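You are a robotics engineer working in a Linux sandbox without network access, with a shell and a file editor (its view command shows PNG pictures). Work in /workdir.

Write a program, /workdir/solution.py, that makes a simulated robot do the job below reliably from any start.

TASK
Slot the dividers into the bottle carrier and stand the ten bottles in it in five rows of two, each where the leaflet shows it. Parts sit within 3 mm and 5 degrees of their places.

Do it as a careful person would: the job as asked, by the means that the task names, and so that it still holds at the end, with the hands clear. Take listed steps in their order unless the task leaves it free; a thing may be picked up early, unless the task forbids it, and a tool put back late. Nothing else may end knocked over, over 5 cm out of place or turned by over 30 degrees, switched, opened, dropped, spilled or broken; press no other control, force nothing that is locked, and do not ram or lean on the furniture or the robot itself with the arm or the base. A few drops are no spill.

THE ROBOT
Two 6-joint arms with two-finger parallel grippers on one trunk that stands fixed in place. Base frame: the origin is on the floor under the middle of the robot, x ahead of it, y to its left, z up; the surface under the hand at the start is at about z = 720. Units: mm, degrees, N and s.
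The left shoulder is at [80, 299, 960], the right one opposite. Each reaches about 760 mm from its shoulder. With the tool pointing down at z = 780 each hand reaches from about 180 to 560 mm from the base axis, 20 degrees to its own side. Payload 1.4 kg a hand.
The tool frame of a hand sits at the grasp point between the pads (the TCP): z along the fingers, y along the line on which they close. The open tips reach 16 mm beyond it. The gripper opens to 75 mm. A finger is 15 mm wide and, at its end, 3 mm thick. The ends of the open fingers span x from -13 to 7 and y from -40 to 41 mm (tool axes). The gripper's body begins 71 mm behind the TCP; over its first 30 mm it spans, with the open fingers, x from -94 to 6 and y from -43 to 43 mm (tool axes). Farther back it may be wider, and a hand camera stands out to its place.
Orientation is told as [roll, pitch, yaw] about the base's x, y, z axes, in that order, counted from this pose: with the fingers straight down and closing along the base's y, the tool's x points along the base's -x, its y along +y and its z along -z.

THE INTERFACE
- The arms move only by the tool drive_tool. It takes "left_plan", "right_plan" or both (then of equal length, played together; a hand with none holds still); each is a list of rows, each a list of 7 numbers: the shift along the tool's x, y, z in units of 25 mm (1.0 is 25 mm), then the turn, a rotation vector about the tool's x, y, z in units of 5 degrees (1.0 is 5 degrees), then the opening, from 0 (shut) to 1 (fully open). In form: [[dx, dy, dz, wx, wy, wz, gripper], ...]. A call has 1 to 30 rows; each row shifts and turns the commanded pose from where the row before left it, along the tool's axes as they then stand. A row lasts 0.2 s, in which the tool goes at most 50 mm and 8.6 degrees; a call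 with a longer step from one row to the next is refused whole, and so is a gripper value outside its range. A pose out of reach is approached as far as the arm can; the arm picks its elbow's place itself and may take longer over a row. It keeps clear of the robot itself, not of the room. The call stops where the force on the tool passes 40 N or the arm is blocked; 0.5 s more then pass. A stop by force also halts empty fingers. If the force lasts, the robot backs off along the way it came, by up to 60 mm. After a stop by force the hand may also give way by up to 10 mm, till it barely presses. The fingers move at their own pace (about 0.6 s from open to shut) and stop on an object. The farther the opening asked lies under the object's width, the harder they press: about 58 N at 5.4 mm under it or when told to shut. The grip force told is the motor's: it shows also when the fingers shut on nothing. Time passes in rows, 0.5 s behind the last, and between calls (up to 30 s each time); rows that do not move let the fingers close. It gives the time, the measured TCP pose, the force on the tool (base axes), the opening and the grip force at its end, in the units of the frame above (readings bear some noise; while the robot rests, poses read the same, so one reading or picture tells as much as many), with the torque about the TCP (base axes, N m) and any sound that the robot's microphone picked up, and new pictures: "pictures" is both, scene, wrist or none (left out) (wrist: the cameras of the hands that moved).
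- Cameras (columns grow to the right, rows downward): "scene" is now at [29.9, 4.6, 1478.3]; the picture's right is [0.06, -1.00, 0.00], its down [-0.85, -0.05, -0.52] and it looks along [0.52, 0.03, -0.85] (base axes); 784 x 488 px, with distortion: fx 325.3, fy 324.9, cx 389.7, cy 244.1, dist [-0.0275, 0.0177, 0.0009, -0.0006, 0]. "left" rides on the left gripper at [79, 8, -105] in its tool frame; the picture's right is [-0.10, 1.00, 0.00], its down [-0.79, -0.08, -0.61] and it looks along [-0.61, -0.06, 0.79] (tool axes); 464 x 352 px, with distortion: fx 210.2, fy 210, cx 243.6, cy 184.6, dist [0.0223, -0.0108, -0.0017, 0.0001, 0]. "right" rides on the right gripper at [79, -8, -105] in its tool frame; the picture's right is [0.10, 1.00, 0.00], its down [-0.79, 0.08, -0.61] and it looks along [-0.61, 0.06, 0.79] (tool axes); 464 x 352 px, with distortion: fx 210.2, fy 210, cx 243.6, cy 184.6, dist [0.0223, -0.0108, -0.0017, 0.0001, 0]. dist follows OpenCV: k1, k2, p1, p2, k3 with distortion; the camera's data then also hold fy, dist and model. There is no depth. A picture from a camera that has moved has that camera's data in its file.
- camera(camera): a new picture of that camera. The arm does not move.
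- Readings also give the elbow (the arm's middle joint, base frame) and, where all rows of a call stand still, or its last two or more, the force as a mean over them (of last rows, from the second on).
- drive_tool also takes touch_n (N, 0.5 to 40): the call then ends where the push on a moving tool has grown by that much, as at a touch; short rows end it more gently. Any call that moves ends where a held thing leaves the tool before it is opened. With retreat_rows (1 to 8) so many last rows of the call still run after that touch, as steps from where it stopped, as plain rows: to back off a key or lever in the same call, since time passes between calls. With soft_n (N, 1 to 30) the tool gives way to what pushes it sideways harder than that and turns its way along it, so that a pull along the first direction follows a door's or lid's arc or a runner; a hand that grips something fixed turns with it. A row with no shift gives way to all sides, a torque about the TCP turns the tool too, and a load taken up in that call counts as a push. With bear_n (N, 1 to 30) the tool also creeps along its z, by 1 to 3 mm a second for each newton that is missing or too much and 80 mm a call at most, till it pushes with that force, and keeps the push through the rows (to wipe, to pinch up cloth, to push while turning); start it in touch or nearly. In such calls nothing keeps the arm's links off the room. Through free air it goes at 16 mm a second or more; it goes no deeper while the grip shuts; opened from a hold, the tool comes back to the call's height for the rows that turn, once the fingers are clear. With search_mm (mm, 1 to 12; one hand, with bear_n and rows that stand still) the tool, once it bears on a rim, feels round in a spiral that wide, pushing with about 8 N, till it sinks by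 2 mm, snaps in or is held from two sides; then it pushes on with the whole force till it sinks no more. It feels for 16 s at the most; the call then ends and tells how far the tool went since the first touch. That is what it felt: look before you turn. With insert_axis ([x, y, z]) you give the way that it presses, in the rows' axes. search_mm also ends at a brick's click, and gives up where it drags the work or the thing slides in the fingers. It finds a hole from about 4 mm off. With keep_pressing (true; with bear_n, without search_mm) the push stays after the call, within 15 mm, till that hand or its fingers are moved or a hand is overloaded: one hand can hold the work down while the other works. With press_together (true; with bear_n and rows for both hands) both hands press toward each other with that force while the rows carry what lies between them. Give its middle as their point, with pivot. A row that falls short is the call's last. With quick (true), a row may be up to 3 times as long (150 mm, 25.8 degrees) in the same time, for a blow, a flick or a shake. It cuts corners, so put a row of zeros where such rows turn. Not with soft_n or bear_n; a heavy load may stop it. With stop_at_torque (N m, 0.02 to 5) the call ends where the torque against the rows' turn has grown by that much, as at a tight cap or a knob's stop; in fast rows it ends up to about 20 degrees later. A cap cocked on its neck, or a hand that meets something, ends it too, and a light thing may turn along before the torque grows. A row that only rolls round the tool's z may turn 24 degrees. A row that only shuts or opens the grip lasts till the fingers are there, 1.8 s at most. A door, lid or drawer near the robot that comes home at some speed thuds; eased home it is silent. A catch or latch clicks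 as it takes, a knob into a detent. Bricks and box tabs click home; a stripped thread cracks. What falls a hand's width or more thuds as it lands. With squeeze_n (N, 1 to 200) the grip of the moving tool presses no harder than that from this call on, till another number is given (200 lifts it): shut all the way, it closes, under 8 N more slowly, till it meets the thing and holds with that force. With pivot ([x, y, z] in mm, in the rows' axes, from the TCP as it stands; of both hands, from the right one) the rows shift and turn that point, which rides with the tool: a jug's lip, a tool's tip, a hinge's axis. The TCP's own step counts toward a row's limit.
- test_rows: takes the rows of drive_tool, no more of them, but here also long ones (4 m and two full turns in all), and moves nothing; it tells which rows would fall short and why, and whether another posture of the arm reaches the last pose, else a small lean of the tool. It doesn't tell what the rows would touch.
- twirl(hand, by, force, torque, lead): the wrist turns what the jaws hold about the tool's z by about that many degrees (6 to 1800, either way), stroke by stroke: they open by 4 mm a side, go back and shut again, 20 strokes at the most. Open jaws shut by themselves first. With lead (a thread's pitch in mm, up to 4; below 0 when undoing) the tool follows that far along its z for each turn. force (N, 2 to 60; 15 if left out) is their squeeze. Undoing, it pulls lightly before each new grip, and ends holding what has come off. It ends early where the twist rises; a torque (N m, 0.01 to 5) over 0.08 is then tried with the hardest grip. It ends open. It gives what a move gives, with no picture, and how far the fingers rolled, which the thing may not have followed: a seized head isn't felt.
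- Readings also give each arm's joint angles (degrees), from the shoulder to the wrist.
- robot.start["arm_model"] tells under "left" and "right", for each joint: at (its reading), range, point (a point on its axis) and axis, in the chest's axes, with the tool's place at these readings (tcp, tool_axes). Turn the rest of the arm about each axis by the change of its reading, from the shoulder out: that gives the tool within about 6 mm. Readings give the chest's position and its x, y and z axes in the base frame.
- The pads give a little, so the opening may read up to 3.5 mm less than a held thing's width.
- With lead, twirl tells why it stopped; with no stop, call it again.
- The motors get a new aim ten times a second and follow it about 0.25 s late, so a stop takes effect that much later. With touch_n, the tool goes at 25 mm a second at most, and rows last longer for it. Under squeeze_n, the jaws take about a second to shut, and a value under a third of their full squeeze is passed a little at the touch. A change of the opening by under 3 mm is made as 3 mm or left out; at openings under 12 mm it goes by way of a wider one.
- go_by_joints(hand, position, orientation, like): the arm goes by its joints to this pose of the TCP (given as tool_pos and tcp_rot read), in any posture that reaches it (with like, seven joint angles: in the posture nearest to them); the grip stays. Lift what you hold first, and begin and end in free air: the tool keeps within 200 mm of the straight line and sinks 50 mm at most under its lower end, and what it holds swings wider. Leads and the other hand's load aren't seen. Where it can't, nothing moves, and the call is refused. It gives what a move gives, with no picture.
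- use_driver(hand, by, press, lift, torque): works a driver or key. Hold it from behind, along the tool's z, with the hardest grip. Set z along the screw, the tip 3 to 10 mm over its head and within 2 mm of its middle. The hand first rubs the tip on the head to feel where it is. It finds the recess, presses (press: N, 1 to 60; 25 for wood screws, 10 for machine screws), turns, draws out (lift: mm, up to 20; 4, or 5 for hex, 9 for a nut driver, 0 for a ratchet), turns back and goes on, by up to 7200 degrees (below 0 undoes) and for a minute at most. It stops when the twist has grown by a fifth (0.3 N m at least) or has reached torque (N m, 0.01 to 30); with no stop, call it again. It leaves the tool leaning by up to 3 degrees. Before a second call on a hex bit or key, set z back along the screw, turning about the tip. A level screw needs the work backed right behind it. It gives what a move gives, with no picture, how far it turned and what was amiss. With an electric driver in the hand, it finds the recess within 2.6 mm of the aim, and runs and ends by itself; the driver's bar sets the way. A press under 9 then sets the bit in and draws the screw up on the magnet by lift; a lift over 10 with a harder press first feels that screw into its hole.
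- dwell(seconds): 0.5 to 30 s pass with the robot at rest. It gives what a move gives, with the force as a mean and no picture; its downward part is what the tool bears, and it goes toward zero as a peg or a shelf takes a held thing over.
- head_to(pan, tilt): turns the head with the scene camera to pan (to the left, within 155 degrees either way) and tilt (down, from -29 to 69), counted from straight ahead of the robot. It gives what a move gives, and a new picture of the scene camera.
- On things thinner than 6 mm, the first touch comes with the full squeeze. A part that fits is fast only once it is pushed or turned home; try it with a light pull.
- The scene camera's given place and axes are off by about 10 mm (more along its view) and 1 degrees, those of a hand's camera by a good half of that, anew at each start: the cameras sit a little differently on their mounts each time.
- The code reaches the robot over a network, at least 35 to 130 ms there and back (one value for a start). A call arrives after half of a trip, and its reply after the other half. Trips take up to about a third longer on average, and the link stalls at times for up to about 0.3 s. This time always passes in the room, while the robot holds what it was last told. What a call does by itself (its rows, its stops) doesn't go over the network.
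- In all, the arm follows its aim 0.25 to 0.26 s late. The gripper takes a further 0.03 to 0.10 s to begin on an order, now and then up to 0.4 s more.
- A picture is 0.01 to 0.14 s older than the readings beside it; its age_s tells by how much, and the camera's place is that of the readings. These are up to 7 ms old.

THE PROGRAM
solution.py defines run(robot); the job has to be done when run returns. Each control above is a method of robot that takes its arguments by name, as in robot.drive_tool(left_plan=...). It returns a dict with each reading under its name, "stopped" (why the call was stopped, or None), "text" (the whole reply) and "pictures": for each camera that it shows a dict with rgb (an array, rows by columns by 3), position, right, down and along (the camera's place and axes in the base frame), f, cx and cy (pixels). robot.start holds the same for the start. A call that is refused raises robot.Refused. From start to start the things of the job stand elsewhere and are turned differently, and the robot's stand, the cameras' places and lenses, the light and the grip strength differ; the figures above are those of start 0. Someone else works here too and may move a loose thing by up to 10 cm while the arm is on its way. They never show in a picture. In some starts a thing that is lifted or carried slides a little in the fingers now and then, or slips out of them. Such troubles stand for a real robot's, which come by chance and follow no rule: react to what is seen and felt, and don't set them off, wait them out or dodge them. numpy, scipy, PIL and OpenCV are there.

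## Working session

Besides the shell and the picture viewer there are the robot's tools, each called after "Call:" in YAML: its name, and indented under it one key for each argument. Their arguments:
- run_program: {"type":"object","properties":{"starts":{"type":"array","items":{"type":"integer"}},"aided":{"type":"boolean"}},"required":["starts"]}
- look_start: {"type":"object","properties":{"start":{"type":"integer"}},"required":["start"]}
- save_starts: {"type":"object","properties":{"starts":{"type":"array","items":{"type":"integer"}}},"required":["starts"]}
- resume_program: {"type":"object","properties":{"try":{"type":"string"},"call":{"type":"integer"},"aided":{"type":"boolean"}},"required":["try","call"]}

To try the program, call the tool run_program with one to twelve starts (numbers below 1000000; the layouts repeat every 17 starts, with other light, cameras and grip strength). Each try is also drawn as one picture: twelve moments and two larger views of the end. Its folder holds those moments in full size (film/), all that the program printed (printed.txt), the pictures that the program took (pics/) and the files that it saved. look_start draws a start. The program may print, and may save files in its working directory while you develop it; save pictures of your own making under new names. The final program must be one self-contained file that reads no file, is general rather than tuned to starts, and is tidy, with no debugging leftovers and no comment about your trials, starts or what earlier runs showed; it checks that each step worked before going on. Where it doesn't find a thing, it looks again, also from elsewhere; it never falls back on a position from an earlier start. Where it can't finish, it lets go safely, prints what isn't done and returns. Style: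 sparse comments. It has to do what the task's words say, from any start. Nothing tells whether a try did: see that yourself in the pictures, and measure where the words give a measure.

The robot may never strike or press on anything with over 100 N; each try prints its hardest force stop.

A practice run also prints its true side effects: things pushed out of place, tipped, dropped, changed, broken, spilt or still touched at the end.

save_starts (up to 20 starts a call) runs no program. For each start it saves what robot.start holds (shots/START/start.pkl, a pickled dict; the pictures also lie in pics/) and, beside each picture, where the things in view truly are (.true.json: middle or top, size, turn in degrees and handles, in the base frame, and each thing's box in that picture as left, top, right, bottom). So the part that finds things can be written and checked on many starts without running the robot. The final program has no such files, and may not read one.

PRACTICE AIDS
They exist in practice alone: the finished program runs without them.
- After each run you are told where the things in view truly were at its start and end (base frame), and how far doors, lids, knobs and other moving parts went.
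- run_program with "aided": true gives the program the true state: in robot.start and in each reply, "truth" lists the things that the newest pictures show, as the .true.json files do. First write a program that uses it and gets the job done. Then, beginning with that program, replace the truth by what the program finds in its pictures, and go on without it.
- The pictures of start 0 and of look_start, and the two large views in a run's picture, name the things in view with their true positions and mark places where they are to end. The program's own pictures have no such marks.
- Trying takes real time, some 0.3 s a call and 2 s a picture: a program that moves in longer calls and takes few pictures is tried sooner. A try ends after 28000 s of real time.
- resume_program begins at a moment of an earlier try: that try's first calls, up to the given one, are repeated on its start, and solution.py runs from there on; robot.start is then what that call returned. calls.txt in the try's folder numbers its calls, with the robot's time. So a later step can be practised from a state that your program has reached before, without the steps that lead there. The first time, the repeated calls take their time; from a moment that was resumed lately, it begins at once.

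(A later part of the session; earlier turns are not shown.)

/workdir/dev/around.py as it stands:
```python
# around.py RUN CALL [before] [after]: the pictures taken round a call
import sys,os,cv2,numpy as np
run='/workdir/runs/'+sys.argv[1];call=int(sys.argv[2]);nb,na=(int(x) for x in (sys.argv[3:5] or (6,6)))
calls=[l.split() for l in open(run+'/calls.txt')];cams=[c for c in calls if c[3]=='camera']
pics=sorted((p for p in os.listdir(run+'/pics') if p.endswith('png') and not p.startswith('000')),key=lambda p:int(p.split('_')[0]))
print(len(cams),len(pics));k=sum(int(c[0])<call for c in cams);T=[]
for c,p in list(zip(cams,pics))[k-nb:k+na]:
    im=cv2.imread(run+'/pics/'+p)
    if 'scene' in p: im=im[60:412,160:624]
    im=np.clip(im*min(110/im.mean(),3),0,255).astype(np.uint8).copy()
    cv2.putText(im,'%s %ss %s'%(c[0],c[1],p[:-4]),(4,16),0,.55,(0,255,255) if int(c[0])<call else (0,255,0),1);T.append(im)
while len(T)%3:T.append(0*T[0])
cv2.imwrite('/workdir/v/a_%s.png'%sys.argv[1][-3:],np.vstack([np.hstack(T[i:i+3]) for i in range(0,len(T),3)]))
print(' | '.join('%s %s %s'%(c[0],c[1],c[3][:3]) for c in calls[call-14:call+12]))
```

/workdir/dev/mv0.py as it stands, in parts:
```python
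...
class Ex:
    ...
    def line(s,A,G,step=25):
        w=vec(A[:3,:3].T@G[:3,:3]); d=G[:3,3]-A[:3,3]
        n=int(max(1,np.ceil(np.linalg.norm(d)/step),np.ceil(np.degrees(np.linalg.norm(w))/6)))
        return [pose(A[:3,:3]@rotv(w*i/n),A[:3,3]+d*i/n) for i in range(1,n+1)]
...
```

View /workdir/runs/033_start119/film.png

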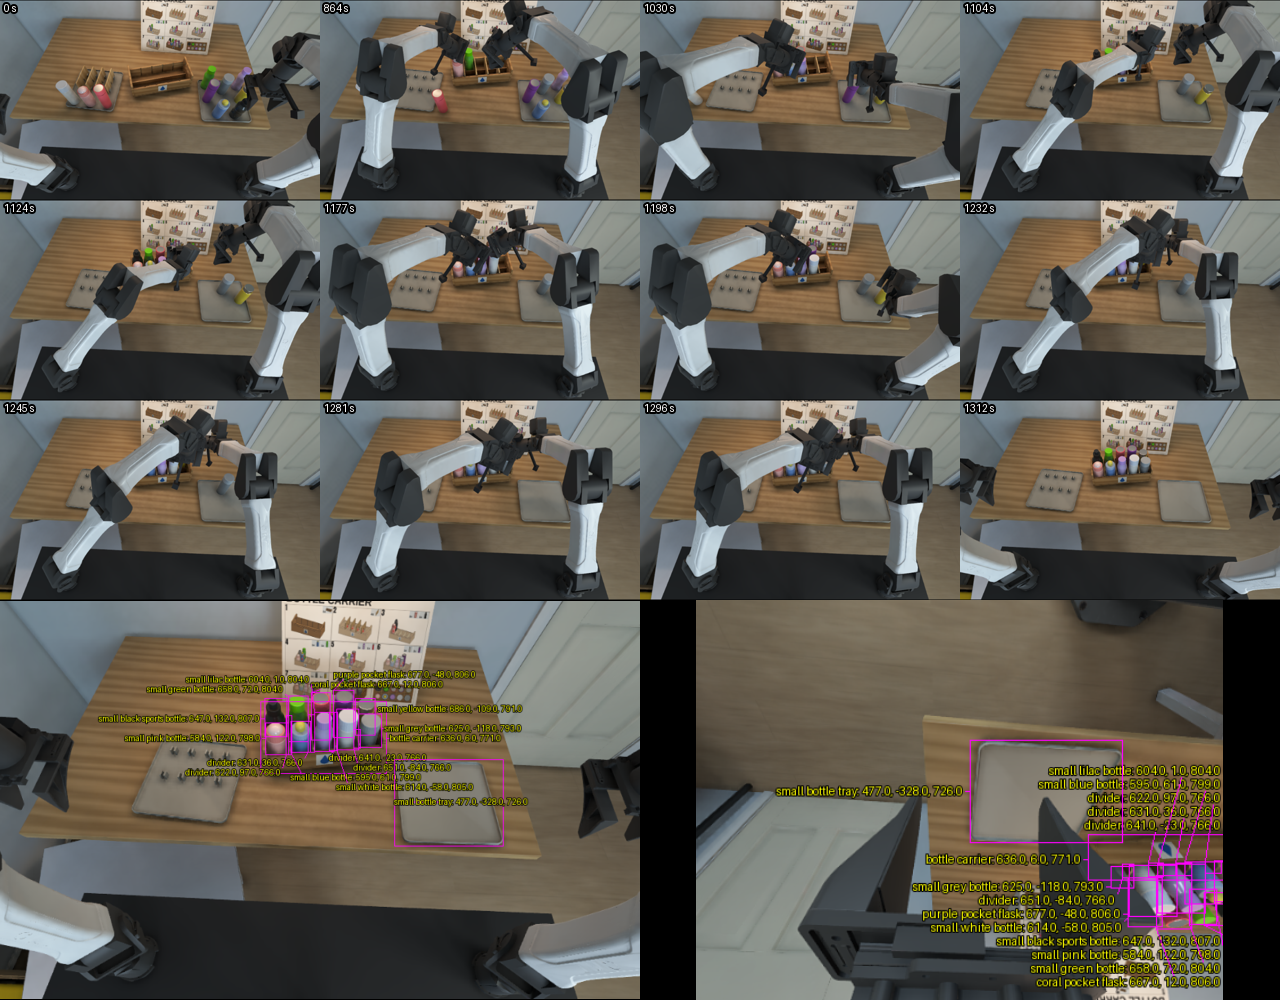

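```bash
cd /workdir; python dev/around.py 033_start115 799 3 3; python dev/around.py 033_start117 462 3 3; python dev/around.py 033_start118 382 3 3
python - <<'E'
import os,cv2,numpy as np
run='runs/033_start119'
cams=[l.split() for l in open(run+'/calls.txt') if 'camera' in l]
pics=sorted((p for p in os.listdir(run+'/pics') if p.endswith('png') and not p.startswith('000')),key=lambda p:int(p.split('_')[0]))
S=[(['0','0'],'000_scene.png')]+[(c,p) for c,p in zip(cams,pics) if 'scene' in p];T=[]
for c,p in S[:24]:
    im=cv2.imread(run+'/pics/'+p)[40:300,170:560];im=np.clip(im*1.5,0,255).astype(np.uint8).copy()
    cv2.line(im,(130,185),(320,185),(0,255,0),1);cv2.putText(im,'%s %ss'%(c[0],c[1]),(4,16),0,.55,(0,255,255),1);T.append(im)
cv2.imwrite('v/m.png',cv2.resize(np.vstack([np.hstack(T[i:i+6]) for i in range(0,24,6)]),None,fx=.8,fy=.8,interpolation=cv2.INTER_AREA))
cv2.imwrite('v/m2.png',cv2.resize(np.vstack([cv2.imread('v/a_%d.png'%n) for n in (115,117,118)]),None,fx=.75,fy=.75,interpolation=cv2.INTER_AREA))
E
```

```text
576 576
786 786.9 dri | 787 786.9 cam | 788 786.9 cam | 789 787.0 cam | 790 789.3 dri | 791 789.3 cam | 792 790.9 dri | 793 793.0 dri | 794 793.1 cam | 795 793.1 cam | 796 793.1 cam | 797 799.0 dri | 798 801.9 dri | 799 802.7 go_ | 800 804.0 dri | 801 805.0 dri | 802 806.3 dri | 803 806.4 cam | 804 806.4 cam | 805 806.5 cam | 806 810.0 dri | 807 813.0 dri | 808 813.0 cam | 809 813.1 cam | 810 813.1 cam | 811 817.0 dri
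511 511
449 495.7 dri | 450 495.9 cam | 451 496.0 cam | 452 496.1 cam | 453 501.4 dri | 454 506.3 dri | 455 506.4 cam | 456 506.5 cam | 457 506.6 cam | 458 509.7 dri | 459 509.7 cam | 460 511.4 dri | 461 513.0 dri | 462 513.8 go_ | 463 515.2 dri | 464 516.2 dri | 465 517.8 dri | 466 517.9 cam | 467 518.0 cam | 468 518.0 cam | 469 522.2 dri | 470 525.6 dri | 471 525.7 cam | 472 525.8 cam | 473 525.9 cam | 474 529.8 dri
582 582
369 404.6 dri | 370 404.6 cam | 371 404.7 cam | 372 404.8 cam | 373 406.5 dri | 374 406.5 cam | 375 406.6 cam | 376 406.7 cam | 377 408.3 dri | 378 408.4 cam | 379 408.5 cam | 380 408.5 cam | 381 410.0 dri | 382 410.8 go_ | 383 414.8 dri | 384 416.2 dri | 385 416.2 cam | 386 416.3 cam | 387 416.4 cam | 388 420.3 dri | 389 420.4 cam | 390 420.4 cam | 391 420.5 cam | 392 425.2 dri | 393 426.7 dri | 394 426.8 cam
```

View /workdir/v/m.png

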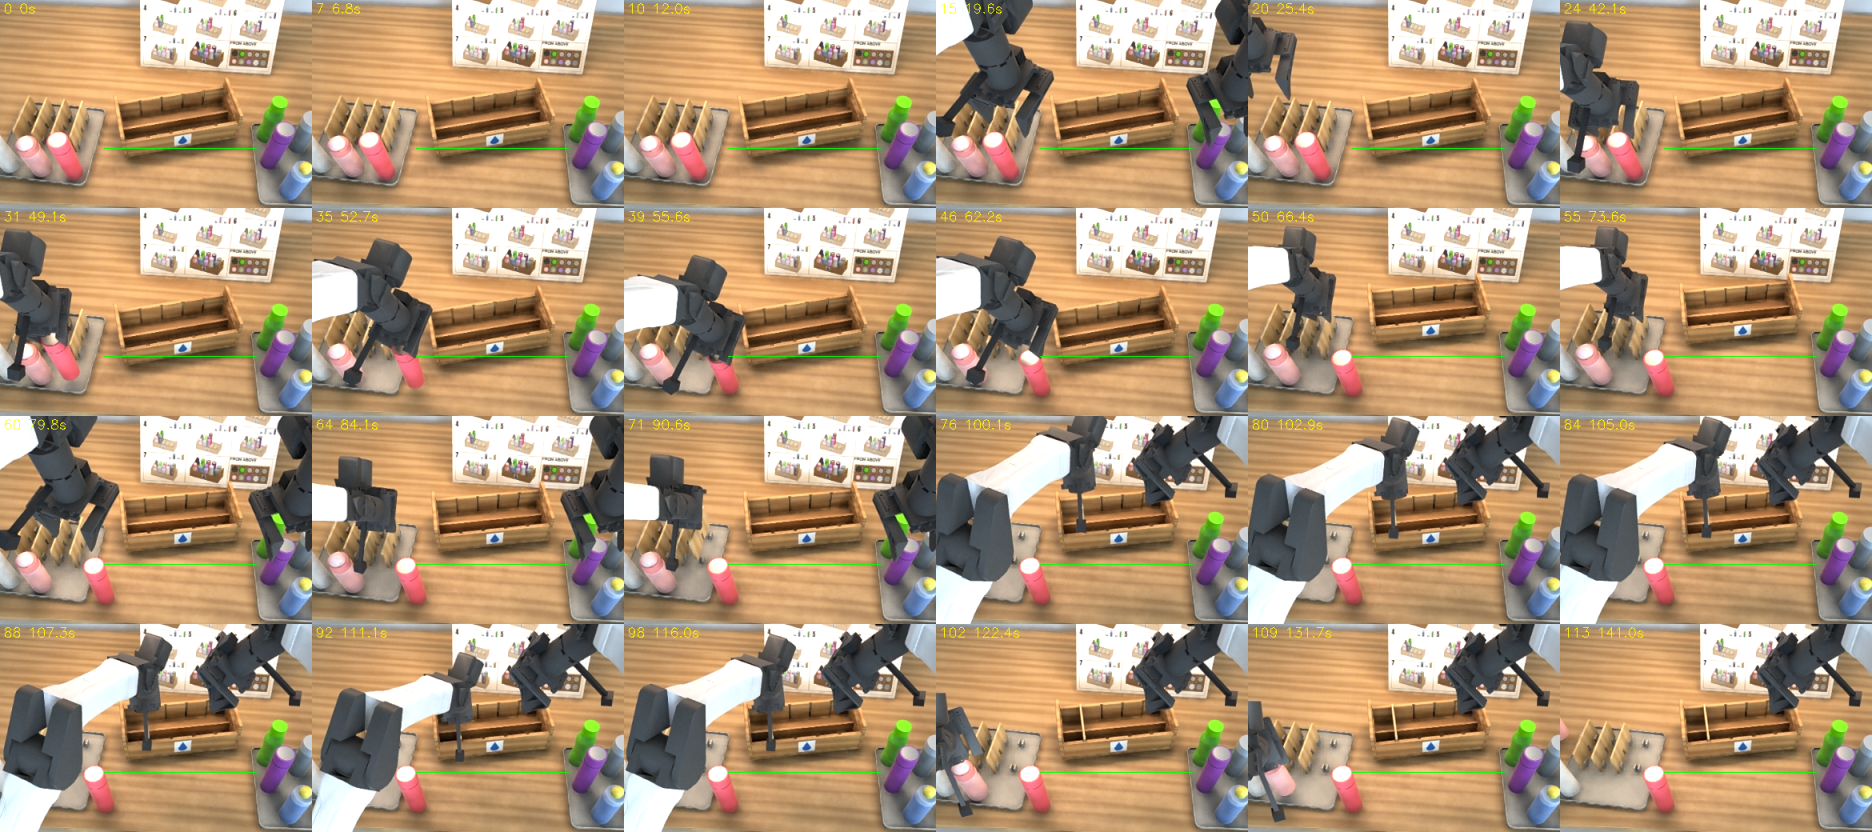

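View /workdir/v/m2.png

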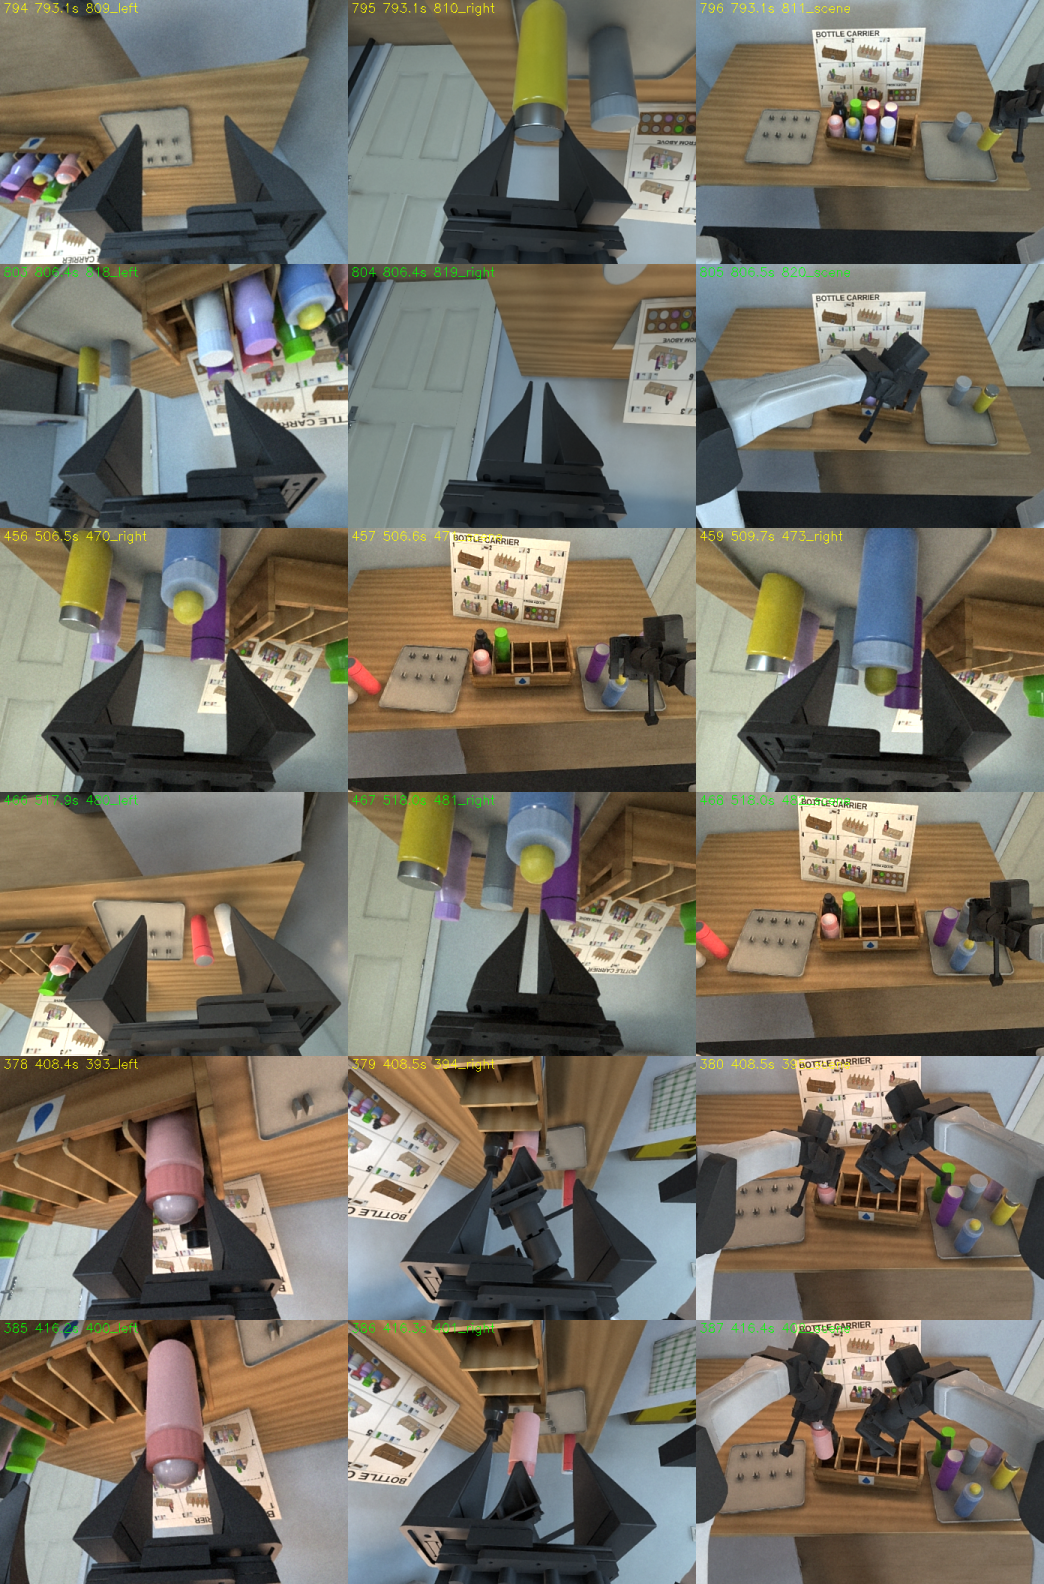

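```bash
cd /workdir; cmp solution.py runs/032_start101/solution.py && cmp solution.py runs/033_start120/solution.py && echo "solution.py is the tested file"
```

```text
solution.py is the tested file
```

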